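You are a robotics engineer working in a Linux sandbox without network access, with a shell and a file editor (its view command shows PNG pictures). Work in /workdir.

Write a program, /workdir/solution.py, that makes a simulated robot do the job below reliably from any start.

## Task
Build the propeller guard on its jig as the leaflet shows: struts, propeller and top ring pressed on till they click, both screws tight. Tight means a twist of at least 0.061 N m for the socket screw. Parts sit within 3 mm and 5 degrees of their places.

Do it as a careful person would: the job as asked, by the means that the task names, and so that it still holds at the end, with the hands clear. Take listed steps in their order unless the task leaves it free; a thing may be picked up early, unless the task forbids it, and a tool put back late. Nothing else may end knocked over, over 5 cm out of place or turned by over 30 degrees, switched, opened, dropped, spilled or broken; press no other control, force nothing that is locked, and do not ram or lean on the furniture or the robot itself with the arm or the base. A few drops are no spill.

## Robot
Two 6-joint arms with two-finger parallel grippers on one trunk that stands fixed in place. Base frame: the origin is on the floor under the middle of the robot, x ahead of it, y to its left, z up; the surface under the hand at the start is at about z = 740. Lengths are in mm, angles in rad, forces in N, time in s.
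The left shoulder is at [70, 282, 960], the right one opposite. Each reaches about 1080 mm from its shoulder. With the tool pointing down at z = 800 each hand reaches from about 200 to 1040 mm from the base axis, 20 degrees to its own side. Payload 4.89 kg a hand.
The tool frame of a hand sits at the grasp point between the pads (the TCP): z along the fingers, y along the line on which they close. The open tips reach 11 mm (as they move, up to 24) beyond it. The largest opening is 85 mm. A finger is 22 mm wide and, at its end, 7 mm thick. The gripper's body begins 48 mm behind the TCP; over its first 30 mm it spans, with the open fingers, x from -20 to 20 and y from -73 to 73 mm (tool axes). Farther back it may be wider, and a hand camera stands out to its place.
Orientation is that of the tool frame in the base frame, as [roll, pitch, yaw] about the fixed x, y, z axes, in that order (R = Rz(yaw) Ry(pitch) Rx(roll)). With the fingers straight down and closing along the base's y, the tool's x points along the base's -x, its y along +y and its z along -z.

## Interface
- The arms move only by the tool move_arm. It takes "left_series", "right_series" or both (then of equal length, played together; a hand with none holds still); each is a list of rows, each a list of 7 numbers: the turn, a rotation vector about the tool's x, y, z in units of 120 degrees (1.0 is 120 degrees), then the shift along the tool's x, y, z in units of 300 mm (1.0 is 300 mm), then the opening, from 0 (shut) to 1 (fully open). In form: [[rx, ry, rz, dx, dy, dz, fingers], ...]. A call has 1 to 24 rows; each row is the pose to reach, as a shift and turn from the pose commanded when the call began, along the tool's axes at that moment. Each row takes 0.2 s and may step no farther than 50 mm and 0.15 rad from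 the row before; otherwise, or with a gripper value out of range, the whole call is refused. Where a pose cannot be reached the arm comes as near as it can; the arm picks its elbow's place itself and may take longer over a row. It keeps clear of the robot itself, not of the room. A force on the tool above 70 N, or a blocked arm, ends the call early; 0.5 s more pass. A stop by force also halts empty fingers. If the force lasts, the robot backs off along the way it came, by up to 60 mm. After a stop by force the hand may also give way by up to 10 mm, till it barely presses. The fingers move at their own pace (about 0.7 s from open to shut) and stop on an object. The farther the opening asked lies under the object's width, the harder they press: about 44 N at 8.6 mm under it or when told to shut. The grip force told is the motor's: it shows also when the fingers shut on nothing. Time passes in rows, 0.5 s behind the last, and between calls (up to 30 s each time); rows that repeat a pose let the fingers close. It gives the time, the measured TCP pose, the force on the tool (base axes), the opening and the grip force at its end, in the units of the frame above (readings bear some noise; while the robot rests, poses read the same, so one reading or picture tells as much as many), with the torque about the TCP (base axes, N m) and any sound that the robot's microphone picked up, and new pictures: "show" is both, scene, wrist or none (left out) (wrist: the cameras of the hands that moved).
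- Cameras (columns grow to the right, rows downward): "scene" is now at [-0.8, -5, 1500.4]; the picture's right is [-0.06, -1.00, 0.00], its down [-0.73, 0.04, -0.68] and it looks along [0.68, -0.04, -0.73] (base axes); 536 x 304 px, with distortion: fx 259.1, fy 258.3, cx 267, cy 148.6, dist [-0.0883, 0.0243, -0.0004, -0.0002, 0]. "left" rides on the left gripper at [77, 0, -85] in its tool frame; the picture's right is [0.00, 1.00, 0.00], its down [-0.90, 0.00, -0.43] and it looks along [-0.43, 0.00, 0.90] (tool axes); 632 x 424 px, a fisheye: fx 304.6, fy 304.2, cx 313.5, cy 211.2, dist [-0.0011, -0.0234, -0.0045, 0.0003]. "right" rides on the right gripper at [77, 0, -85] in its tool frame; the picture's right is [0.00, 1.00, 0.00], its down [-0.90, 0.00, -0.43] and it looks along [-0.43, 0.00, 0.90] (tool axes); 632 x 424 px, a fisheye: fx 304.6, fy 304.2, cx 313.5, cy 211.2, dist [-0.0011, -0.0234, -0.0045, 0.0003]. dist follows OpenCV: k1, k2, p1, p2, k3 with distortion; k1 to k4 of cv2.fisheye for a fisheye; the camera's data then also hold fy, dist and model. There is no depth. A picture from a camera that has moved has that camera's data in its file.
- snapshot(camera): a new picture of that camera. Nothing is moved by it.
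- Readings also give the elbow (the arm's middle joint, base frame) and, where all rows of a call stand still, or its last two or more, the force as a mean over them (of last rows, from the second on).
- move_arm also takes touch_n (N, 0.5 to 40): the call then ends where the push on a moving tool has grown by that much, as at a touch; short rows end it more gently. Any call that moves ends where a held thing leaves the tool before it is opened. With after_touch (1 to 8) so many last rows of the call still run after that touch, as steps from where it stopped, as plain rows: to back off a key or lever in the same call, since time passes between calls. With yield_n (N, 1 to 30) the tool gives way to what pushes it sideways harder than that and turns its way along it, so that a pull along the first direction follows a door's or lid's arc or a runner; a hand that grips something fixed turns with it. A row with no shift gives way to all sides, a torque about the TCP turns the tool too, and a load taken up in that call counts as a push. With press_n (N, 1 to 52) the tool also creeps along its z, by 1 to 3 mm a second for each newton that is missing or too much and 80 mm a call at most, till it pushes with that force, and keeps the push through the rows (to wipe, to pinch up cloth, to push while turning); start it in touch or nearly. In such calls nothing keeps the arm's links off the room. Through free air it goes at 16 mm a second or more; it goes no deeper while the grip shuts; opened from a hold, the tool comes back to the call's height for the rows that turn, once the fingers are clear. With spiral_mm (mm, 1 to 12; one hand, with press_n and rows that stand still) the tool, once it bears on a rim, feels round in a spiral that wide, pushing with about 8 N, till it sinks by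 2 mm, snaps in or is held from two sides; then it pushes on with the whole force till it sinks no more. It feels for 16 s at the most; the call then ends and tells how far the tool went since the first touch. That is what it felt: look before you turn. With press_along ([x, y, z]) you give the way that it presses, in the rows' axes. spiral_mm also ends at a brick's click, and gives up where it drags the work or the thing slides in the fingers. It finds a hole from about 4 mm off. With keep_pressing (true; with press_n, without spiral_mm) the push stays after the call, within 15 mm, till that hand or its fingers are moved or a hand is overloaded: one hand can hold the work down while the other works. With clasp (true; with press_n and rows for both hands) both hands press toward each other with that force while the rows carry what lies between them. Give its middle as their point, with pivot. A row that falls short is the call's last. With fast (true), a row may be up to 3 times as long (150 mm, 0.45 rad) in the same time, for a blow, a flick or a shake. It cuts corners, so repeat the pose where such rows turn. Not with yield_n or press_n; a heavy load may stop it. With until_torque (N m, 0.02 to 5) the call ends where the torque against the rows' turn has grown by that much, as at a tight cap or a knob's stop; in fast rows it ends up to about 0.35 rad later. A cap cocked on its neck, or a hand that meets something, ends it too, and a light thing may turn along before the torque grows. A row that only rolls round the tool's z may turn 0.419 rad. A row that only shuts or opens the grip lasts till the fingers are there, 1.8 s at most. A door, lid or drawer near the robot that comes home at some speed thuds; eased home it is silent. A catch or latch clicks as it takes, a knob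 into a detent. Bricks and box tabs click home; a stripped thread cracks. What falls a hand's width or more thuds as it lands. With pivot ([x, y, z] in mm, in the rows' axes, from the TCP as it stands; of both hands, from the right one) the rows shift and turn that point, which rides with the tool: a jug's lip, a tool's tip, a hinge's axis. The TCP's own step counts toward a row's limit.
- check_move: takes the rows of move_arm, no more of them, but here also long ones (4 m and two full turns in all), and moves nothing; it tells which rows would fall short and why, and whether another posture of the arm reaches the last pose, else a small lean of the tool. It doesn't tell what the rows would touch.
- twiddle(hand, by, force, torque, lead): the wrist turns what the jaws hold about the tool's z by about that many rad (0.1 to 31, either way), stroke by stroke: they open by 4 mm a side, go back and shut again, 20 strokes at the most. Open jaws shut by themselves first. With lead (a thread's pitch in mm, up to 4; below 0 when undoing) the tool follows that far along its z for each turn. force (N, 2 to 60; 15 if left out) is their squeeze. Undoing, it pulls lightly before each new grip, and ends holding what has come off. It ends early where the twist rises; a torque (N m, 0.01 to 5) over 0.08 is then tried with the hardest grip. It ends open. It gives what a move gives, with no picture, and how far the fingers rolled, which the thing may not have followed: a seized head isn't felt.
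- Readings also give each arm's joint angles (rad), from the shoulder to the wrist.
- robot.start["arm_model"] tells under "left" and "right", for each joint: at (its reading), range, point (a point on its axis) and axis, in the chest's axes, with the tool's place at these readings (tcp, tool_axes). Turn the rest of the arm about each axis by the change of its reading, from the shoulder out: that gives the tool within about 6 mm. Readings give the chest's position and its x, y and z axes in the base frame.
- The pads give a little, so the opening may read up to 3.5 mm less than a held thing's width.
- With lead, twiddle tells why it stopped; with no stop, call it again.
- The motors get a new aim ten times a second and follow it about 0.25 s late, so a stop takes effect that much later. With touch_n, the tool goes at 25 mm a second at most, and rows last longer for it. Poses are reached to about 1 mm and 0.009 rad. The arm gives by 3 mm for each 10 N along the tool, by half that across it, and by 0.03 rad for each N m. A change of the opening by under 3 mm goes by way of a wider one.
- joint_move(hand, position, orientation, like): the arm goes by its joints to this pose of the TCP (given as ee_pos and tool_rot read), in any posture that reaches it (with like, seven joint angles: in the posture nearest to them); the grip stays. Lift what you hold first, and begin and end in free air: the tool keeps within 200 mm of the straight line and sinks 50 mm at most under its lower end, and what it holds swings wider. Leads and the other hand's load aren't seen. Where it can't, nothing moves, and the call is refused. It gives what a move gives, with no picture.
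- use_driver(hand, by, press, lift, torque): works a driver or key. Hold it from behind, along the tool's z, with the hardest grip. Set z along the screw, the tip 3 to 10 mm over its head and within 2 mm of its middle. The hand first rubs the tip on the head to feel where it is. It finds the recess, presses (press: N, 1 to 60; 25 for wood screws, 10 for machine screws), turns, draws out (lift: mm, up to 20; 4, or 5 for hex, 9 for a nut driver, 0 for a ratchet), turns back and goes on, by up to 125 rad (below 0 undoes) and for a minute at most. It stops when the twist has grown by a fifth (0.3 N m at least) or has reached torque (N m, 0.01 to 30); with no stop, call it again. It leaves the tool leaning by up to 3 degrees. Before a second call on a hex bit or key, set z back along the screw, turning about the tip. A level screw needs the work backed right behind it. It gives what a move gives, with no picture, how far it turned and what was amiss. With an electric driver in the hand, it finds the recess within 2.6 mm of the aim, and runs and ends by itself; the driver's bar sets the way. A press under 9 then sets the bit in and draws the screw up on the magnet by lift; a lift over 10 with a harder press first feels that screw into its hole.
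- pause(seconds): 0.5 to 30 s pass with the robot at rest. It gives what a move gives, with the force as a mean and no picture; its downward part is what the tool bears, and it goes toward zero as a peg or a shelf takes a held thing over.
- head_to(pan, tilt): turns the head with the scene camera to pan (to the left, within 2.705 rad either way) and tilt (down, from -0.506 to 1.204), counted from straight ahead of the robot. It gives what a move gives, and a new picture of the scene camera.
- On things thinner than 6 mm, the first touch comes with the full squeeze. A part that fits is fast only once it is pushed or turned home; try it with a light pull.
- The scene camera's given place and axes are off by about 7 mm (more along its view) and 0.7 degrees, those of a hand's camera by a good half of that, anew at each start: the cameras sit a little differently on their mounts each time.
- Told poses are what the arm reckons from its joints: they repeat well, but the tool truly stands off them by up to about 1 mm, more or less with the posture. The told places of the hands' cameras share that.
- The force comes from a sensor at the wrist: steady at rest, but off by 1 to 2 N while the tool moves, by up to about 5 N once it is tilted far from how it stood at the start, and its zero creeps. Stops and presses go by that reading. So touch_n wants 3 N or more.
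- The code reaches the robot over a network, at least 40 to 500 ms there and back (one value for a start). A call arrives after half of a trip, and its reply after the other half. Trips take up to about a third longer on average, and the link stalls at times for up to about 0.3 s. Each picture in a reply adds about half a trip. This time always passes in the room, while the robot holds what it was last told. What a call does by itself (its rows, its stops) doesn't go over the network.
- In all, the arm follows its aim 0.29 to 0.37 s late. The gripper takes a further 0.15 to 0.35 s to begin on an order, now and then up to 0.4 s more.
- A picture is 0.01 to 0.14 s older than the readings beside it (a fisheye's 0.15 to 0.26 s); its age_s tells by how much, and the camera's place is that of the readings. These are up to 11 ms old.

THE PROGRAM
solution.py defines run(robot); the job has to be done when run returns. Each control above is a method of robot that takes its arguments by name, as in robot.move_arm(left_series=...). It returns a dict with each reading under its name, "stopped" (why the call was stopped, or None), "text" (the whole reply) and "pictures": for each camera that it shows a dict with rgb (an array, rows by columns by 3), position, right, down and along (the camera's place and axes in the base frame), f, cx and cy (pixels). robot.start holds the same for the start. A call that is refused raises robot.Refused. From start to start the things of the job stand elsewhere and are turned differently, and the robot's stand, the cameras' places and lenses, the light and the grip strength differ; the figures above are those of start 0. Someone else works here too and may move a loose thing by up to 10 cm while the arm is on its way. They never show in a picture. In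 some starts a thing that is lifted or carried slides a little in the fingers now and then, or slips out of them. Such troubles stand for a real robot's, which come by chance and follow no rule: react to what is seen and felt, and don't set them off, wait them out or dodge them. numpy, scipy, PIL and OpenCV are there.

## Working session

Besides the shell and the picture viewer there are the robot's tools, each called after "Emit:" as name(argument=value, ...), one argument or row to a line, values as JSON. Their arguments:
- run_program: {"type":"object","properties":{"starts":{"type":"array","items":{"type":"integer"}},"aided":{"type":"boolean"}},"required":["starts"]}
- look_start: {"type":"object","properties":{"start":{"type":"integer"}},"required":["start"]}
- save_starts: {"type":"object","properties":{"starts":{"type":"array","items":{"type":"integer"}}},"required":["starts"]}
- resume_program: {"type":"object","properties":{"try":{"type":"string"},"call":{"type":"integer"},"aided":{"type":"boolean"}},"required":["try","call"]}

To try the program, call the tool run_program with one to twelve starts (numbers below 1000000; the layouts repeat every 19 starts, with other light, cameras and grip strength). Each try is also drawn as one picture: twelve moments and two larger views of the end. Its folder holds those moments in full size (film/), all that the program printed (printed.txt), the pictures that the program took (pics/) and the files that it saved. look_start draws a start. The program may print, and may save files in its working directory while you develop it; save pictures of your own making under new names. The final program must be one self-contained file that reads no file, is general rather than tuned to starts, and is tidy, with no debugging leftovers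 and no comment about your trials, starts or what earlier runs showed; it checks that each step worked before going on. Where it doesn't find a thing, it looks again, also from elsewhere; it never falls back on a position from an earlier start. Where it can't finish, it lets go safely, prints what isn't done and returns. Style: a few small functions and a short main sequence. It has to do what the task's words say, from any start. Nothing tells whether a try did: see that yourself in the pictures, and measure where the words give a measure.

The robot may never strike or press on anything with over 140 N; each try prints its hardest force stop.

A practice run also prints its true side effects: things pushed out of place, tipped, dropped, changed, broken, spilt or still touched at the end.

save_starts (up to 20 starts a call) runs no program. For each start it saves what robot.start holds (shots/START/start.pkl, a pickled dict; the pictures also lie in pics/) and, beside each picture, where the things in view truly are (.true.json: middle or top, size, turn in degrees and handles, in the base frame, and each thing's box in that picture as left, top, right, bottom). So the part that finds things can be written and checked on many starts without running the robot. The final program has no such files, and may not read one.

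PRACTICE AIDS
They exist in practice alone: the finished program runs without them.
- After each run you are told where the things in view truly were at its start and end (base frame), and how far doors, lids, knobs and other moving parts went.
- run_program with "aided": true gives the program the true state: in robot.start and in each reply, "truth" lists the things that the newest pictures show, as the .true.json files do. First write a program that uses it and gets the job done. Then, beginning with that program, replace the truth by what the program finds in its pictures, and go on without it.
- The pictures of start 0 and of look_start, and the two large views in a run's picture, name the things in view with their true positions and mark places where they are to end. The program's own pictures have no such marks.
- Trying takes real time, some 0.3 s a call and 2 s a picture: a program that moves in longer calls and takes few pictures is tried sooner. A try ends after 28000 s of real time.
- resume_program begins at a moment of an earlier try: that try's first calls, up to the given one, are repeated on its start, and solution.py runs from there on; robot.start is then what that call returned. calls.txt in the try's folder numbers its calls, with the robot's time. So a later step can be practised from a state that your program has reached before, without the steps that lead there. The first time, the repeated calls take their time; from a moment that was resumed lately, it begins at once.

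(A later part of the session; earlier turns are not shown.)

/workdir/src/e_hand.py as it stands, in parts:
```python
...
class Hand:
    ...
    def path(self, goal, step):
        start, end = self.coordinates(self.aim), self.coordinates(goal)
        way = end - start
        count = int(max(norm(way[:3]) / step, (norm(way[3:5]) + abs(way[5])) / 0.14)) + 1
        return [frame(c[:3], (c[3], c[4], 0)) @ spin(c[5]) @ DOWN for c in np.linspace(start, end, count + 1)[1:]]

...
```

Emit:
run_program(
  starts=[0,1,2,3,5,7,8,11,12,15,17,18],
  aided=true,
)

```text
start 0: the program crashed; ended at 8 s after 5 calls; force stops 0; side effects: none; picture: runs/019_start0/film.png
truly, at the start (base frame, mm): spoked middle ring middle [789.0, 328.0, 751.0], turned -94.0 degrees; carbon arm tube middle [587.0, 20.0, 760.0], turned -90.0 degrees; motor clamp middle [585.0, -216.0, 761.0], turned -101.0 degrees; guard strut middle [593.0, 408.0, 802.0], turned -90.0 degrees; guard strut middle [593.0, 362.0, 802.0], turned -90.0 degrees; guard strut middle [593.0, 317.0, 802.0], turned -90.0 degrees; guard strut middle [593.0, 272.0, 802.0], turned -90.0 degrees; guard strut middle [593.0, 227.0, 802.0], turned -90.0 degrees; guard strut middle [593.0, 182.0, 802.0], turned -90.0 degrees; socket screw middle [825.0, -149.0, 750.0], turned -173.0 degrees; socket screw middle [777.0, 171.0, 750.0], turned 120.0 degrees; white propeller middle [850.0, -388.0, 755.0], turned 113.0 degrees; top guard ring middle [790.0, -344.0, 747.0], turned -81.0 degrees; lower guard ring middle [763.0, 0.0, 754.0], turned -90.0 degrees; red hex key middle [885.0, -172.0, 797.0], turned -90.0 degrees
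truly, at the end (base frame, mm): spoked middle ring middle [789.0, 328.0, 751.0], turned -94.0 degrees; carbon arm tube middle [587.0, 20.0, 760.0], turned -90.0 degrees; motor clamp middle [585.0, -216.0, 761.0], turned -101.0 degrees; guard strut middle [593.0, 408.0, 802.0], turned -90.0 degrees; guard strut middle [593.0, 362.0, 802.0], turned -90.0 degrees; guard strut middle [593.0, 317.0, 802.0], turned -90.0 degrees; guard strut middle [593.0, 272.0, 802.0], turned -90.0 degrees; guard strut middle [593.0, 227.0, 802.0], turned -90.0 degrees; guard strut middle [593.0, 182.0, 802.0], turned -90.0 degrees; socket screw middle [825.0, -149.0, 750.0], turned -173.0 degrees; socket screw middle [777.0, 171.0, 750.0], turned 120.0 degrees; white propeller middle [850.0, -388.0, 755.0], turned 113.0 degrees; top guard ring middle [790.0, -344.0, 747.0], turned -81.0 degrees
Traceback (most recent call last):
  File "solution.py", line 192, in run
    c=[t for t in o['truth'] if 'lower' in t['name']][0]['centre']
      ~~~~~~~~~~~~~~~~~~~~~~~~~~~~~~~~~~~~~~~~~~~~~~~^^^
IndexError: list index out of range

start 1: the program crashed; ended at 8 s after 5 calls; force stops 0; side effects: none; picture: runs/019_start1/film.png
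truly, at the start (base frame, mm): spoked middle ring middle [719.0, 375.0, 751.0], turned 72.0 degrees; carbon arm tube middle [537.0, 70.0, 760.0], turned -90.0 degrees; motor clamp middle [532.0, -90.0, 761.0], turned 148.0 degrees; guard strut middle [543.0, 458.0, 802.0], turned -90.0 degrees; guard strut middle [543.0, 412.0, 802.0], turned -90.0 degrees; guard strut middle [543.0, 367.0, 802.0], turned -90.0 degrees; guard strut middle [543.0, 322.0, 802.0], turned -90.0 degrees; guard strut middle [543.0, 277.0, 802.0], turned -90.0 degrees; guard strut middle [543.0, 232.0, 802.0], turned -90.0 degrees; socket screw middle [756.0, 183.0, 750.0], turned 48.0 degrees; white propeller middle [576.0, -294.0, 748.0], turned 74.0 degrees; top guard ring middle [708.0, -313.0, 747.0], turned -116.0 degrees; lower guard ring middle [713.0, 50.0, 754.0], turned -90.0 degrees; red hex key middle [835.0, -122.0, 797.0], turned -90.0 degrees
truly, at the end (base frame, mm): spoked middle ring middle [719.0, 375.0, 751.0], turned 72.0 degrees; carbon arm tube middle [537.0, 70.0, 760.0], turned -90.0 degrees; motor clamp middle [532.0, -90.0, 761.0], turned 148.0 degrees; guard strut middle [543.0, 458.0, 802.0], turned -90.0 degrees; guard strut middle [543.0, 412.0, 802.0], turned -90.0 degrees; guard strut middle [543.0, 367.0, 802.0], turned -90.0 degrees; guard strut middle [543.0, 322.0, 802.0], turned -90.0 degrees; guard strut middle [543.0, 277.0, 802.0], turned -90.0 degrees; guard strut middle [543.0, 232.0, 802.0], turned -90.0 degrees; white propeller middle [576.0, -294.0, 748.0], turned 74.0 degrees; top guard ring middle [708.0, -313.0, 747.0], turned -116.0 degrees
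Traceback (most recent call last):
  File "solution.py", line 192, in run
    c=[t for t in o['truth'] if 'lower' in t['name']][0]['centre']
      ~~~~~~~~~~~~~~~~~~~~~~~~~~~~~~~~~~~~~~~~~~~~~~~^^^
IndexError: list index out of range

start 2: the program crashed; ended at 7 s after 5 calls; force stops 0; side effects: none; picture: runs/019_start2/film.png
truly, at the start (base frame, mm): spoked middle ring middle [623.0, 216.0, 751.0], turned 77.0 degrees; carbon arm tube middle [438.0, -130.0, 760.0], turned -90.0 degrees; motor clamp middle [573.0, -344.0, 761.0], turned -99.0 degrees; guard strut middle [443.0, 258.0, 802.0], turned -90.0 degrees; guard strut middle [443.0, 213.0, 802.0], turned -90.0 degrees; guard strut middle [443.0, 168.0, 802.0], turned -90.0 degrees; guard strut middle [443.0, 123.0, 802.0], turned -90.0 degrees; guard strut middle [443.0, 78.0, 802.0], turned -90.0 degrees; guard strut middle [443.0, 33.0, 802.0], turned -90.0 degrees; socket screw middle [671.0, -286.0, 750.0], turned -57.0 degrees; socket screw middle [521.0, 12.0, 750.0], turned -16.0 degrees; white propeller middle [386.0, -328.0, 748.0], turned -85.0 degrees; top guard ring middle [641.0, -538.0, 747.0], turned -177.0 degrees; red hex key middle [735.0, -322.0, 797.0], turned -90.0 degrees; lower guard ring middle [613.0, -150.0, 754.0], turned -90.0 degrees; dust mask middle [948.0, 350.0, 772.0], turned -90.0 degrees
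truly, at the end (base frame, mm): spoked middle ring middle [623.0, 216.0, 751.0], turned 77.0 degrees; carbon arm tube middle [438.0, -130.0, 760.0], turned -90.0 degrees; motor clamp middle [573.0, -344.0, 761.0], turned -99.0 degrees; guard strut middle [443.0, 258.0, 802.0], turned -90.0 degrees; guard strut middle [443.0, 213.0, 802.0], turned -90.0 degrees; guard strut middle [443.0, 168.0, 802.0], turned -90.0 degrees; guard strut middle [443.0, 123.0, 802.0], turned -90.0 degrees; guard strut middle [443.0, 78.0, 802.0], turned -90.0 degrees; guard strut middle [443.0, 33.0, 802.0], turned -90.0 degrees; socket screw middle [671.0, -286.0, 750.0], turned -57.0 degrees; socket screw middle [521.0, 12.0, 750.0], turned -16.0 degrees; white propeller middle [386.0, -328.0, 748.0], turned -85.0 degrees; top guard ring middle [641.0, -538.0, 747.0], turned -177.0 degrees; red hex key middle [735.0, -322.0, 797.0], turned -90.0 degrees
Traceback (most recent call last):
  File "solution.py", line 192, in run
    c=[t for t in o['truth'] if 'lower' in t['name']][0]['centre']
      ~~~~~~~~~~~~~~~~~~~~~~~~~~~~~~~~~~~~~~~~~~~~~~~^^^
IndexError: list index out of range

start 3: the program crashed; ended at 7 s after 5 calls; force stops 0; side effects: none; picture: runs/019_start3/film.png
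truly, at the start (base frame, mm): spoked middle ring middle [735.0, 184.0, 751.0], turned -89.0 degrees; carbon arm tube middle [623.0, -67.0, 750.0], turned -91.0 degrees; motor clamp middle [628.0, -268.0, 761.0], turned 164.0 degrees; guard strut middle [593.0, 308.0, 802.0], turned -90.0 degrees; guard strut middle [593.0, 262.0, 802.0], turned -90.0 degrees; guard strut middle [593.0, 217.0, 802.0], turned -90.0 degrees; guard strut middle [593.0, 172.0, 802.0], turned -90.0 degrees; guard strut middle [593.0, 127.0, 802.0], turned -90.0 degrees; guard strut middle [593.0, 82.0, 802.0], turned -90.0 degrees; socket screw middle [899.0, 189.0, 750.0], turned -175.0 degrees; socket screw middle [677.0, 54.0, 750.0], turned -118.0 degrees; white propeller middle [763.0, -463.0, 748.0], turned 117.0 degrees; top guard ring middle [787.0, -476.0, 747.0], turned -69.0 degrees; red hex key middle [885.0, -272.0, 797.0], turned -90.0 degrees; lower guard ring middle [763.0, -100.0, 754.0], turned -90.0 degrees
truly, at the end (base frame, mm): spoked middle ring middle [735.0, 184.0, 751.0], turned -89.0 degrees; carbon arm tube middle [623.0, -67.0, 750.0], turned -91.0 degrees; motor clamp middle [628.0, -268.0, 761.0], turned 164.0 degrees; guard strut middle [593.0, 308.0, 802.0], turned -90.0 degrees; guard strut middle [593.0, 262.0, 802.0], turned -90.0 degrees; guard strut middle [593.0, 217.0, 802.0], turned -90.0 degrees; guard strut middle [593.0, 172.0, 802.0], turned -90.0 degrees; guard strut middle [593.0, 127.0, 802.0], turned -90.0 degrees; guard strut middle [593.0, 82.0, 802.0], turned -90.0 degrees; socket screw middle [677.0, 54.0, 750.0], turned -118.0 degrees; white propeller middle [763.0, -463.0, 748.0], turned 117.0 degrees; top guard ring middle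 [787.0, -476.0, 747.0], turned -69.0 degrees
Traceback (most recent call last):
  File "solution.py", line 192, in run
    c=[t for t in o['truth'] if 'lower' in t['name']][0]['centre']
      ~~~~~~~~~~~~~~~~~~~~~~~~~~~~~~~~~~~~~~~~~~~~~~~^^^
IndexError: list index out of range

start 5: the program crashed; ended at 7 s after 5 calls; force stops 0; side effects: none; picture: runs/019_start5/film.png
truly, at the start (base frame, mm): spoked middle ring middle [733.0, 140.0, 751.0], turned -90.0 degrees; carbon arm tube middle [567.0, -112.0, 750.0], turned -90.0 degrees; motor clamp middle [581.0, -247.0, 761.0], turned -66.0 degrees; guard strut middle [593.0, 308.0, 802.0], turned -90.0 degrees; guard strut middle [593.0, 262.0, 802.0], turned -90.0 degrees; guard strut middle [593.0, 217.0, 802.0], turned -90.0 degrees; guard strut middle [593.0, 172.0, 802.0], turned -90.0 degrees; guard strut middle [593.0, 127.0, 802.0], turned -90.0 degrees; guard strut middle [593.0, 82.0, 802.0], turned -90.0 degrees; socket screw middle [877.0, 157.0, 750.0], turned -149.0 degrees; socket screw middle [546.0, 23.0, 750.0], turned -18.0 degrees; white propeller middle [675.0, -380.0, 754.0], turned 81.0 degrees; top guard ring middle [743.0, -440.0, 747.0], turned -90.0 degrees; red hex key middle [885.0, -272.0, 797.0], turned -90.0 degrees; lower guard ring middle [763.0, -100.0, 754.0], turned -90.0 degrees
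truly, at the end (base frame, mm): spoked middle ring middle [733.0, 140.0, 751.0], turned -90.0 degrees; carbon arm tube middle [567.0, -112.0, 750.0], turned -90.0 degrees; motor clamp middle [581.0, -247.0, 761.0], turned -66.0 degrees; guard strut middle [593.0, 308.0, 802.0], turned -90.0 degrees; guard strut middle [593.0, 262.0, 802.0], turned -90.0 degrees; guard strut middle [593.0, 217.0, 802.0], turned -90.0 degrees; guard strut middle [593.0, 172.0, 802.0], turned -90.0 degrees; guard strut middle [593.0, 127.0, 802.0], turned -90.0 degrees; guard strut middle [593.0, 82.0, 802.0], turned -90.0 degrees; socket screw middle [546.0, 23.0, 750.0], turned -18.0 degrees; white propeller middle [675.0, -380.0, 754.0], turned 81.0 degrees; top guard ring middle [743.0, -440.0, 747.0], turned -90.0 degrees
Traceback (most recent call last):
  File "solution.py", line 192, in run
    c=[t for t in o['truth'] if 'lower' in t['name']][0]['centre']
      ~~~~~~~~~~~~~~~~~~~~~~~~~~~~~~~~~~~~~~~~~~~~~~~^^^
IndexError: list index out of range

start 7: the program crashed; ended at 8 s after 5 calls; force stops 0; side effects: none; picture: runs/019_start7/film.png
truly, at the start (base frame, mm): spoked middle ring middle [643.0, 155.0, 751.0], turned -97.0 degrees; carbon arm tube middle [451.0, 74.0, 750.0], turned 87.0 degrees; motor clamp middle [503.0, -319.0, 761.0], turned -17.0 degrees; guard strut middle [493.0, 308.0, 802.0], turned -90.0 degrees; guard strut middle [493.0, 262.0, 802.0], turned -90.0 degrees; guard strut middle [493.0, 217.0, 802.0], turned -90.0 degrees; guard strut middle [493.0, 172.0, 802.0], turned -90.0 degrees; guard strut middle [493.0, 127.0, 802.0], turned -90.0 degrees; guard strut middle [493.0, 82.0, 802.0], turned -90.0 degrees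; socket screw middle [835.0, 4.0, 750.0], turned 102.0 degrees; socket screw middle [731.0, -277.0, 750.0], turned 18.0 degrees; white propeller middle [606.0, -383.0, 751.0], turned 109.0 degrees; top guard ring middle [676.0, -438.0, 747.0], turned -85.0 degrees; red hex key middle [785.0, -272.0, 797.0], turned -90.0 degrees; lower guard ring middle [663.0, -100.0, 754.0], turned -90.0 degrees
truly, at the end (base frame, mm): spoked middle ring middle [643.0, 155.0, 751.0], turned -97.0 degrees; carbon arm tube middle [451.0, 74.0, 750.0], turned 87.0 degrees; motor clamp middle [503.0, -319.0, 761.0], turned -17.0 degrees; guard strut middle [493.0, 308.0, 802.0], turned -90.0 degrees; guard strut middle [493.0, 262.0, 802.0], turned -90.0 degrees; guard strut middle [493.0, 217.0, 802.0], turned -90.0 degrees; guard strut middle [493.0, 172.0, 802.0], turned -90.0 degrees; guard strut middle [493.0, 127.0, 802.0], turned -90.0 degrees; guard strut middle [493.0, 82.0, 802.0], turned -90.0 degrees; socket screw middle [835.0, 4.0, 750.0], turned 102.0 degrees; socket screw middle [731.0, -277.0, 750.0], turned 18.0 degrees; white propeller middle [606.0, -383.0, 751.0], turned 109.0 degrees; top guard ring middle [676.0, -438.0, 747.0], turned -85.0 degrees
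Traceback (most recent call last):
  File "solution.py", line 192, in run
    c=[t for t in o['truth'] if 'lower' in t['name']][0]['centre']
      ~~~~~~~~~~~~~~~~~~~~~~~~~~~~~~~~~~~~~~~~~~~~~~~^^^
IndexError: list index out of range

start 8: the program crashed; ended at 9 s after 5 calls; force stops 0; side effects: none; picture: runs/019_start8/film.png
truly, at the start (base frame, mm): spoked middle ring middle [785.0, 368.0, 751.0], turned 104.0 degrees; carbon arm tube middle [662.0, -171.0, 750.0], turned -176.0 degrees; motor clamp middle [549.0, -265.0, 761.0], turned -8.0 degrees; guard strut middle [593.0, 408.0, 802.0], turned -90.0 degrees; guard strut middle [593.0, 362.0, 802.0], turned -90.0 degrees; guard strut middle [593.0, 317.0, 802.0], turned -90.0 degrees; guard strut middle [593.0, 272.0, 802.0], turned -90.0 degrees; guard strut middle [593.0, 227.0, 802.0], turned -90.0 degrees; guard strut middle [593.0, 182.0, 802.0], turned -90.0 degrees; socket screw middle [770.0, 209.0, 750.0], turned 164.0 degrees; socket screw middle [771.0, -157.0, 750.0], turned -108.0 degrees; white propeller middle [804.0, -335.0, 749.0], turned -41.0 degrees; top guard ring middle [723.0, -313.0, 747.0], turned -90.0 degrees; lower guard ring middle [763.0, 0.0, 754.0], turned -90.0 degrees; red hex key middle [885.0, -172.0, 797.0], turned -90.0 degrees
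truly, at the end (base frame, mm): spoked middle ring middle [785.0, 368.0, 751.0], turned 104.0 degrees; carbon arm tube middle [662.0, -171.0, 750.0], turned -176.0 degrees; motor clamp middle [549.0, -265.0, 761.0], turned -8.0 degrees; guard strut middle [593.0, 408.0, 802.0], turned -90.0 degrees; guard strut middle [593.0, 362.0, 802.0], turned -90.0 degrees; guard strut middle [593.0, 317.0, 802.0], turned -90.0 degrees; guard strut middle [593.0, 272.0, 802.0], turned -90.0 degrees; guard strut middle [593.0, 227.0, 802.0], turned -90.0 degrees; guard strut middle [593.0, 182.0, 802.0], turned -90.0 degrees; socket screw middle [771.0, -157.0, 750.0], turned -108.0 degrees; white propeller middle [804.0, -335.0, 749.0], turned -41.0 degrees; top guard ring middle [723.0, -313.0, 747.0], turned -90.0 degrees
Traceback (most recent call last):
  File "solution.py", line 192, in run
    c=[t for t in o['truth'] if 'lower' in t['name']][0]['centre']
      ~~~~~~~~~~~~~~~~~~~~~~~~~~~~~~~~~~~~~~~~~~~~~~~^^^
IndexError: list index out of range

start 11: the program crashed; ended at 8 s after 5 calls; force stops 0; side effects: none; picture: runs/019_start11/film.png
truly, at the start (base frame, mm): spoked middle ring middle [677.0, 207.0, 751.0], turned -104.0 degrees; carbon arm tube middle [454.0, -67.0, 750.0], turned 77.0 degrees; motor clamp middle [493.0, -228.0, 761.0], turned 58.0 degrees; guard strut middle [493.0, 308.0, 802.0], turned -90.0 degrees; guard strut middle [493.0, 263.0, 802.0], turned -90.0 degrees; guard strut middle [493.0, 218.0, 802.0], turned -90.0 degrees; guard strut middle [493.0, 173.0, 802.0], turned -90.0 degrees; guard strut middle [493.0, 128.0, 802.0], turned -90.0 degrees; guard strut middle [493.0, 83.0, 802.0], turned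 -90.0 degrees; socket screw middle [833.0, 47.0, 750.0], turned 37.0 degrees; socket screw middle [679.0, 52.0, 750.0], turned -37.0 degrees; white propeller middle [578.0, -527.0, 748.0], turned 115.0 degrees; top guard ring middle [682.0, -455.0, 747.0], turned -97.0 degrees; red hex key middle [785.0, -272.0, 797.0], turned -90.0 degrees; lower guard ring middle [663.0, -100.0, 754.0], turned -90.0 degrees
truly, at the end (base frame, mm): spoked middle ring middle [677.0, 207.0, 751.0], turned -104.0 degrees; carbon arm tube middle [454.0, -67.0, 750.0], turned 77.0 degrees; motor clamp middle [493.0, -228.0, 761.0], turned 58.0 degrees; guard strut middle [493.0, 308.0, 802.0], turned -90.0 degrees; guard strut middle [493.0, 263.0, 802.0], turned -90.0 degrees; guard strut middle [493.0, 218.0, 802.0], turned -90.0 degrees; guard strut middle [493.0, 173.0, 802.0], turned -90.0 degrees; guard strut middle [493.0, 128.0, 802.0], turned -90.0 degrees; guard strut middle [493.0, 83.0, 802.0], turned -90.0 degrees; socket screw middle [833.0, 47.0, 750.0], turned 37.0 degrees; socket screw middle [679.0, 52.0, 750.0], turned -37.0 degrees; white propeller middle [578.0, -527.0, 748.0], turned 115.0 degrees; top guard ring middle [682.0, -455.0, 747.0], turned -97.0 degrees
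Traceback (most recent call last):
  File "solution.py", line 192, in run
    c=[t for t in o['truth'] if 'lower' in t['name']][0]['centre']
      ~~~~~~~~~~~~~~~~~~~~~~~~~~~~~~~~~~~~~~~~~~~~~~~^^^
IndexError: list index out of range

start 12: the program crashed; ended at 8 s after 5 calls; force stops 0; side effects: none; picture: runs/019_start12/film.png
truly, at the start (base frame, mm): spoked middle ring middle [829.0, 393.0, 751.0], turned -102.0 degrees; carbon arm tube middle [587.0, 70.0, 760.0], turned -90.0 degrees; motor clamp middle [583.0, -97.0, 761.0], turned 90.0 degrees; guard strut middle [593.0, 458.0, 802.0], turned -90.0 degrees; guard strut middle [593.0, 412.0, 802.0], turned -90.0 degrees; guard strut middle [593.0, 367.0, 802.0], turned -90.0 degrees; guard strut middle [593.0, 322.0, 802.0], turned -90.0 degrees; guard strut middle [593.0, 277.0, 802.0], turned -90.0 degrees; guard strut middle [593.0, 232.0, 802.0], turned -90.0 degrees; socket screw middle [780.0, 239.0, 750.0], turned -137.0 degrees; socket screw middle [545.0, 215.0, 750.0], turned 104.0 degrees; white propeller middle [813.0, -317.0, 751.0], turned -26.0 degrees; top guard ring middle [725.0, -274.0, 747.0], turned -73.0 degrees; lower guard ring middle [763.0, 50.0, 754.0], turned -90.0 degrees; red hex key middle [885.0, -122.0, 797.0], turned -90.0 degrees
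truly, at the end (base frame, mm): spoked middle ring middle [829.0, 393.0, 751.0], turned -102.0 degrees; carbon arm tube middle [587.0, 70.0, 760.0], turned -90.0 degrees; motor clamp middle [583.0, -97.0, 761.0], turned 90.0 degrees; guard strut middle [593.0, 458.0, 802.0], turned -90.0 degrees; guard strut middle [593.0, 412.0, 802.0], turned -90.0 degrees; guard strut middle [593.0, 367.0, 802.0], turned -90.0 degrees; guard strut middle [593.0, 322.0, 802.0], turned -90.0 degrees; guard strut middle [593.0, 277.0, 802.0], turned -90.0 degrees; guard strut middle [593.0, 232.0, 802.0], turned -90.0 degrees; socket screw middle [545.0, 215.0, 750.0], turned 104.0 degrees; white propeller middle [813.0, -317.0, 751.0], turned -26.0 degrees; top guard ring middle [725.0, -274.0, 747.0], turned -73.0 degrees
Traceback (most recent call last):
  File "solution.py", line 192, in run
    c=[t for t in o['truth'] if 'lower' in t['name']][0]['centre']
      ~~~~~~~~~~~~~~~~~~~~~~~~~~~~~~~~~~~~~~~~~~~~~~~^^^
IndexError: list index out of range

start 15: the program crashed; ended at 9 s after 5 calls; force stops 0; side effects: none; picture: runs/019_start15/film.png
truly, at the start (base frame, mm): spoked middle ring middle [661.0, 158.0, 751.0], turned 92.0 degrees; carbon arm tube middle [460.0, -89.0, 750.0], turned -90.0 degrees; motor clamp middle [475.0, -363.0, 761.0], turned -178.0 degrees; guard strut middle [493.0, 258.0, 802.0], turned -90.0 degrees; guard strut middle [493.0, 212.0, 802.0], turned -90.0 degrees; guard strut middle [493.0, 167.0, 802.0], turned -90.0 degrees; guard strut middle [493.0, 122.0, 802.0], turned -90.0 degrees; guard strut middle [493.0, 77.0, 802.0], turned -90.0 degrees; guard strut middle [493.0, 32.0, 802.0], turned -90.0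 degrees; socket screw middle [539.0, -5.0, 750.0], turned -175.0 degrees; white propeller middle [602.0, -411.0, 748.0], turned 47.0 degrees; top guard ring middle [714.0, -505.0, 747.0], turned 0.0 degrees; lower guard ring middle [663.0, -150.0, 754.0], turned -90.0 degrees; red hex key middle [785.0, -322.0, 797.0], turned -90.0 degrees
truly, at the end (base frame, mm): spoked middle ring middle [661.0, 158.0, 751.0], turned 92.0 degrees; carbon arm tube middle [460.0, -89.0, 750.0], turned -90.0 degrees; motor clamp middle [475.0, -363.0, 761.0], turned -178.0 degrees; guard strut middle [493.0, 258.0, 802.0], turned -90.0 degrees; guard strut middle [493.0, 212.0, 802.0], turned -90.0 degrees; guard strut middle [493.0, 167.0, 802.0], turned -90.0 degrees; guard strut middle [493.0, 122.0, 802.0], turned -90.0 degrees; guard strut middle [493.0, 77.0, 802.0], turned -90.0 degrees; guard strut middle [493.0, 32.0, 802.0], turned -90.0 degrees; socket screw middle [539.0, -5.0, 750.0], turned -175.0 degrees; socket screw middle [732.0, -6.0, 750.0], turned 76.0 degrees; white propeller middle [602.0, -411.0, 748.0], turned 47.0 degrees; top guard ring middle [714.0, -505.0, 747.0], turned 0.0 degrees
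Traceback (most recent call last):
  File "solution.py", line 192, in run
    c=[t for t in o['truth'] if 'lower' in t['name']][0]['centre']
      ~~~~~~~~~~~~~~~~~~~~~~~~~~~~~~~~~~~~~~~~~~~~~~~^^^
IndexError: list index out of range

start 17: the program crashed; ended at 7 s after 5 calls; force stops 0; side effects: none; picture: runs/019_start17/film.png
truly, at the start (base frame, mm): spoked middle ring middle [772.0, 295.0, 751.0], turned 4.0 degrees; carbon arm tube middle [706.0, 108.0, 750.0], turned -11.0 degrees; motor clamp middle [536.0, -284.0, 761.0], turned 143.0 degrees; guard strut middle [543.0, 308.0, 802.0], turned -90.0 degrees; guard strut middle [543.0, 262.0, 802.0], turned -90.0 degrees; guard strut middle [543.0, 217.0, 802.0], turned -90.0 degrees; guard strut middle [543.0, 172.0, 802.0], turned -90.0 degrees; guard strut middle [543.0, 127.0, 802.0], turned -90.0 degrees; guard strut middle [543.0, 82.0, 802.0], turned -90.0 degrees; socket screw middle [751.0, 60.0, 750.0], turned 8.0 degrees; white propeller middle [704.0, -483.0, 753.0], turned 58.0 degrees; top guard ring middle [730.0, -454.0, 747.0], turned -95.0 degrees; lower guard ring middle [713.0, -100.0, 754.0], turned -90.0 degrees; red hex key middle [835.0, -272.0, 797.0], turned -90.0 degrees
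truly, at the end (base frame, mm): spoked middle ring middle [772.0, 295.0, 751.0], turned 4.0 degrees; carbon arm tube middle [706.0, 108.0, 750.0], turned -11.0 degrees; motor clamp middle [536.0, -284.0, 761.0], turned 143.0 degrees; guard strut middle [543.0, 308.0, 802.0], turned -90.0 degrees; guard strut middle [543.0, 262.0, 802.0], turned -90.0 degrees; guard strut middle [543.0, 217.0, 802.0], turned -90.0 degrees; guard strut middle [543.0, 172.0, 802.0], turned -90.0 degrees; guard strut middle [543.0, 127.0, 802.0], turned -90.0 degrees; guard strut middle [543.0, 82.0, 802.0], turned -90.0 degrees; socket screw middle [751.0, 60.0, 750.0], turned 8.0 degrees; white propeller middle [704.0, -483.0, 753.0], turned 58.0 degrees; top guard ring middle [730.0, -454.0, 747.0], turned -95.0 degrees
Traceback (most recent call last):
  File "solution.py", line 192, in run
    c=[t for t in o['truth'] if 'lower' in t['name']][0]['centre']
      ~~~~~~~~~~~~~~~~~~~~~~~~~~~~~~~~~~~~~~~~~~~~~~~^^^
IndexError: list index out of range

start 18: the program crashed; ended at 9 s after 5 calls; force stops 0; side effects: none; picture: runs/019_start18/film.png
truly, at the start (base frame, mm): spoked middle ring middle [779.0, 255.0, 751.0], turned -92.0 degrees; carbon arm tube middle [549.0, 23.0, 750.0], turned 75.0 degrees; motor clamp middle [674.0, -214.0, 761.0], turned -132.0 degrees; guard strut middle [593.0, 358.0, 802.0], turned -90.0 degrees; guard strut middle [593.0, 312.0, 802.0], turned -90.0 degrees; guard strut middle [593.0, 267.0, 802.0], turned -90.0 degrees; guard strut middle [593.0, 222.0, 802.0], turned -90.0 degrees; guard strut middle [593.0, 177.0, 802.0], turned -90.0 degrees; guard strut middle [593.0, 132.0, 802.0], turned -90.0 degrees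; socket screw middle [926.0, 20.0, 750.0], turned 26.0 degrees; socket screw middle [915.0, -137.0, 750.0], turned 160.0 degrees; white propeller middle [775.0, -446.0, 748.0], turned -53.0 degrees; top guard ring middle [773.0, -411.0, 747.0], turned 1.0 degrees; lower guard ring middle [763.0, -50.0, 754.0], turned -90.0 degrees; red hex key middle [885.0, -222.0, 797.0], turned -90.0 degrees
truly, at the end (base frame, mm): spoked middle ring middle [779.0, 255.0, 751.0], turned -92.0 degrees; carbon arm tube middle [549.0, 23.0, 750.0], turned 75.0 degrees; motor clamp middle [674.0, -214.0, 761.0], turned -132.0 degrees; guard strut middle [593.0, 358.0, 802.0], turned -90.0 degrees; guard strut middle [593.0, 312.0, 802.0], turned -90.0 degrees; guard strut middle [593.0, 267.0, 802.0], turned -90.0 degrees; guard strut middle [593.0, 222.0, 802.0], turned -90.0 degrees; guard strut middle [593.0, 177.0, 802.0], turned -90.0 degrees; guard strut middle [593.0, 132.0, 802.0], turned -90.0 degrees; socket screw middle [926.0, 20.0, 750.0], turned 26.0 degrees; socket screw middle [915.0, -137.0, 750.0], turned 160.0 degrees; white propeller middle [775.0, -446.0, 748.0], turned -53.0 degrees; top guard ring middle [773.0, -411.0, 747.0], turned 1.0 degrees
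Traceback (most recent call last):
  File "solution.py", line 192, in run
    c=[t for t in o['truth'] if 'lower' in t['name']][0]['centre']
      ~~~~~~~~~~~~~~~~~~~~~~~~~~~~~~~~~~~~~~~~~~~~~~~^^^
IndexError: list index out of range
```

```bash
ls /workdir/runs
```

```text
002_start0
003_start0
004_start0
005_start0
006_start0
007_start0
008_start0
009_start0
010_start0
011_start0
012_start0
013_start0
014_start0
015_start0
016_start0
018_start16
019_start0
019_start1
019_start11
019_start12
019_start15
019_start17
019_start18
019_start2
019_start3
019_start5
019_start7
019_start8
```

```bash
cd /workdir
cat > dev/logs.py <<'EOF'
import pickle
def load(path):
    out=[]
    with open(path,'rb') as f:
        while True:
            try: out.append(pickle.load(f))
            except EOFError: return out
EOF
cat > /tmp/c.py <<'EOF'
import sys; sys.path.insert(0,'/workdir/dev')
from logs import *
import numpy as np, cv2
L=load('/workdir/runs/018_start16/log.pkl')
ims=[L[i]['rgb'] for i in (3,4,8,13,14,19)]
cv2.imwrite('/tmp/m.png',np.vstack([np.hstack(ims[k:k+3]) for k in (0,3)])[...,::-1])
EOF
python /tmp/c.py
```

```text
(no output)
```

View /tmp/m.png

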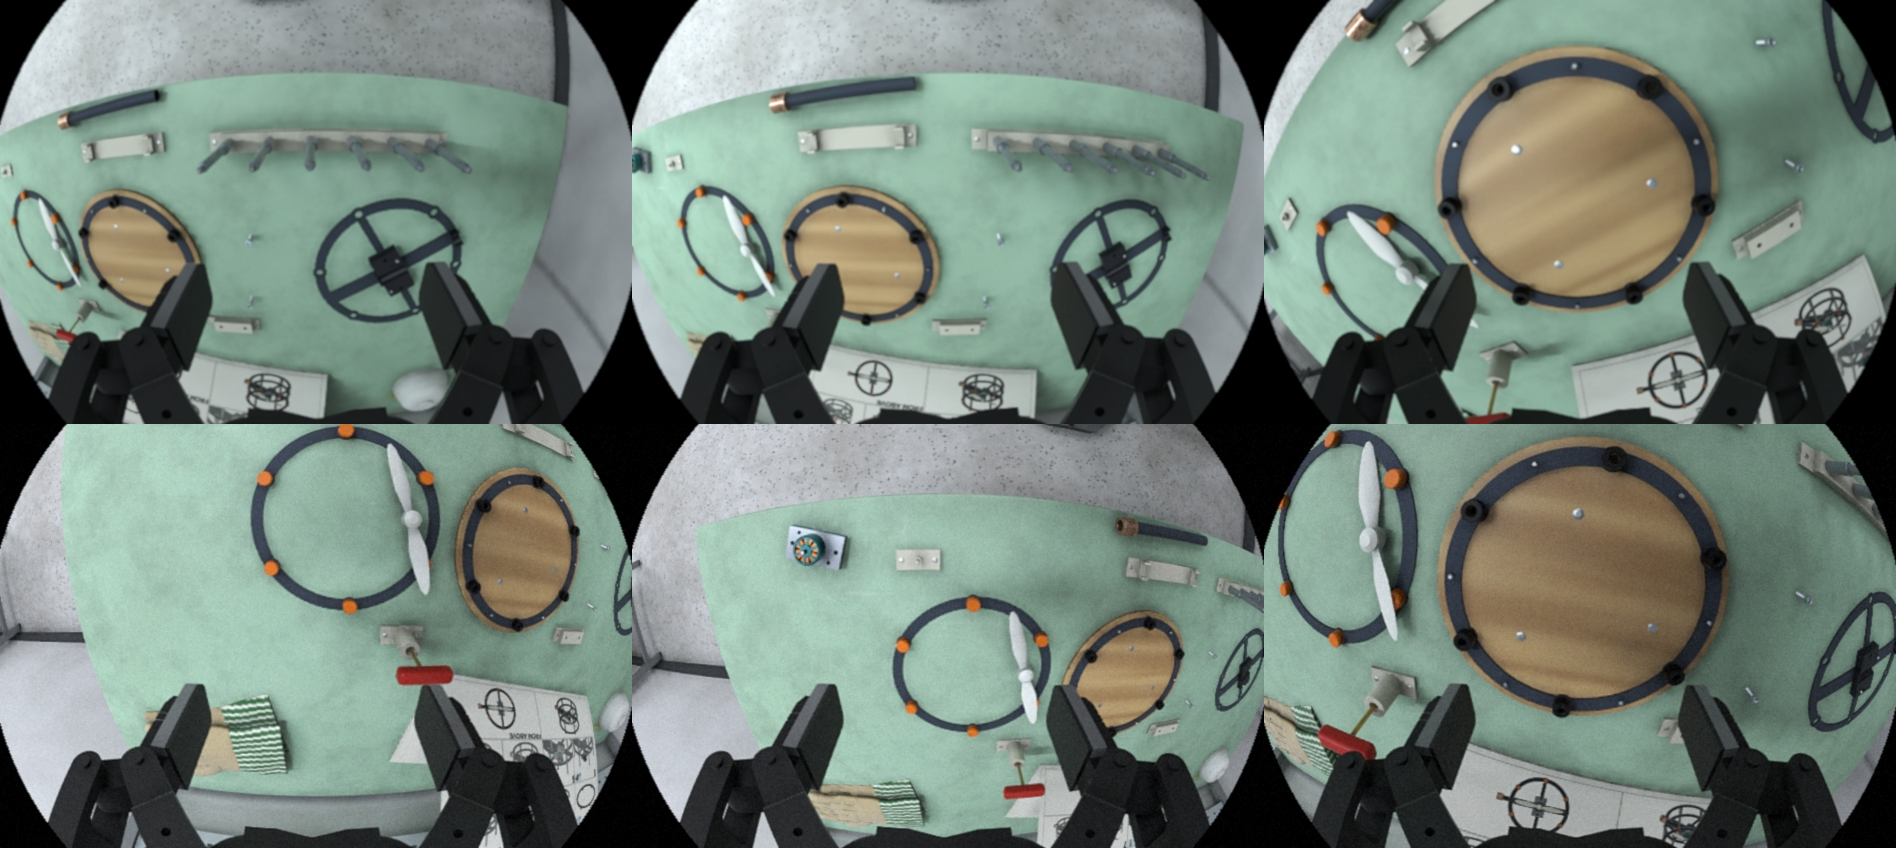

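```bash
cd /workdir; cat > /tmp/c.py <<'EOF'
import sys; sys.path.insert(0,'/workdir/dev')
from logs import *
import numpy as np, cv2, pickle
np.set_printoptions(precision=2,suppress=True,linewidth=170)
L=load('/workdir/runs/018_start16/log.pkl')
def rel(rgb):
    x=np.log(cv2.GaussianBlur(rgb.astype(np.float32),(0,0),0.8)+8); f=np.dstack([x[...,0]-x[...,1],x[...,2]-x[...,1],x[...,1]])
    g=-(f[...,0]+f[...,1]); ok=rgb[...,1]>60
    lo,hi=np.percentile(g[ok],(80,97)); t=np.median(f[ok&(g>lo)&(g<hi)],0); return f-t,t
pts={3:{'table':(400,180),'shadow':(470,160),'strut':(365,160),'rack':(290,140),'mid':(380,315),'wood':(140,260),'tube':(130,103),'floor':(300,40),'screw':(250,239)},
14:{'teal':(163,124),'plate':(203,120),'cap':(341,180),'prop':(394,252),'blade':(388,215),'blade2':(397,280),'red':(392,367),'copper':(494,102),'peg':(275,135),'ring':(300,192),'wood':(490,240),'finger':(200,290)}}
for i,P in pts.items():
    f,t=rel(L[i]['rgb']); print(i,t)
    for n,(x,y) in P.items(): print('  ',n,f[y,x])
ims=[]
for s in (0,2,11,15,18,7):
    o=pickle.load(open(f'/workdir/shots/{s}/start.pkl','rb')); rgb=o['pictures']['right']['rgb']; f,t=rel(rgb); print(s,t,rel(o['pictures']['left']['rgb'])[1],rel(o['pictures']['scene']['rgb'])[1])
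    g=(f[...,0]+f[...,1]); ims.append(np.hstack([rgb,cv2.cvtColor(np.clip(60+g*400,0,255).astype(np.uint8),cv2.COLOR_GRAY2RGB)]))
cv2.imwrite('/tmp/m.png',cv2.resize(np.vstack([np.hstack(ims[k:k+2]) for k in (0,2,4)])[...,::-1],None,fx=.75,fy=.75,interpolation=cv2.INTER_AREA))
EOF
python /tmp/c.py
```

```text
3 [-0.23 -0.11  5.06]
   table [-0.    0.01 -0.  ]
   shadow [-0.01 -0.01 -0.11]
   strut [ 0.1   0.13 -0.44]
   rack [ 0.19  0.05 -0.11]
   mid [ 0.02  0.04 -0.19]
   wood [ 0.34 -0.16  0.04]
   tube [ 0.09  0.25 -0.8 ]
   floor [0.18 0.12 0.05]
   screw [ 0.06  0.1  -0.11]
14 [-0.2  -0.1   5.12]
   teal [ 0.16  0.02 -0.7 ]
   plate [0.13 0.18 0.15]
   cap [ 0.78 -0.87 -0.37]
   prop [0.15 0.11 0.34]
   blade [0.17 0.11 0.19]
   blade2 [0.16 0.11 0.36]
   red [ 1.24 -0.01 -1.18]
   copper [ 0.38 -0.06 -0.53]
   peg [0.18 0.06 0.23]
   ring [ 0.05  0.25 -0.78]
   wood [ 0.38 -0.19 -0.19]
   finger [ 0.11  0.06 -1.24]
0 [-0.2  -0.14  4.99] [-0.2  -0.16  4.7 ] [-0.21 -0.12  4.79]
2 [-0.33 -0.05  4.91] [-0.23 -0.13  4.86] [-0.25 -0.09  4.81]
11 [-0.22 -0.12  4.97] [-0.21 -0.09  5.  ] [-0.16 -0.07  4.85]
15 [-0.14 -0.18  4.87] [-0.18 -0.14  4.93] [-0.14 -0.14  4.83]
18 [-0.14 -0.22  4.88] [-0.15 -0.22  4.92] [-0.09 -0.21  4.81]
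7 [-0.2  -0.13  4.93] [-0.23 -0.11  5.02] [-0.14 -0.14  4.89]
```

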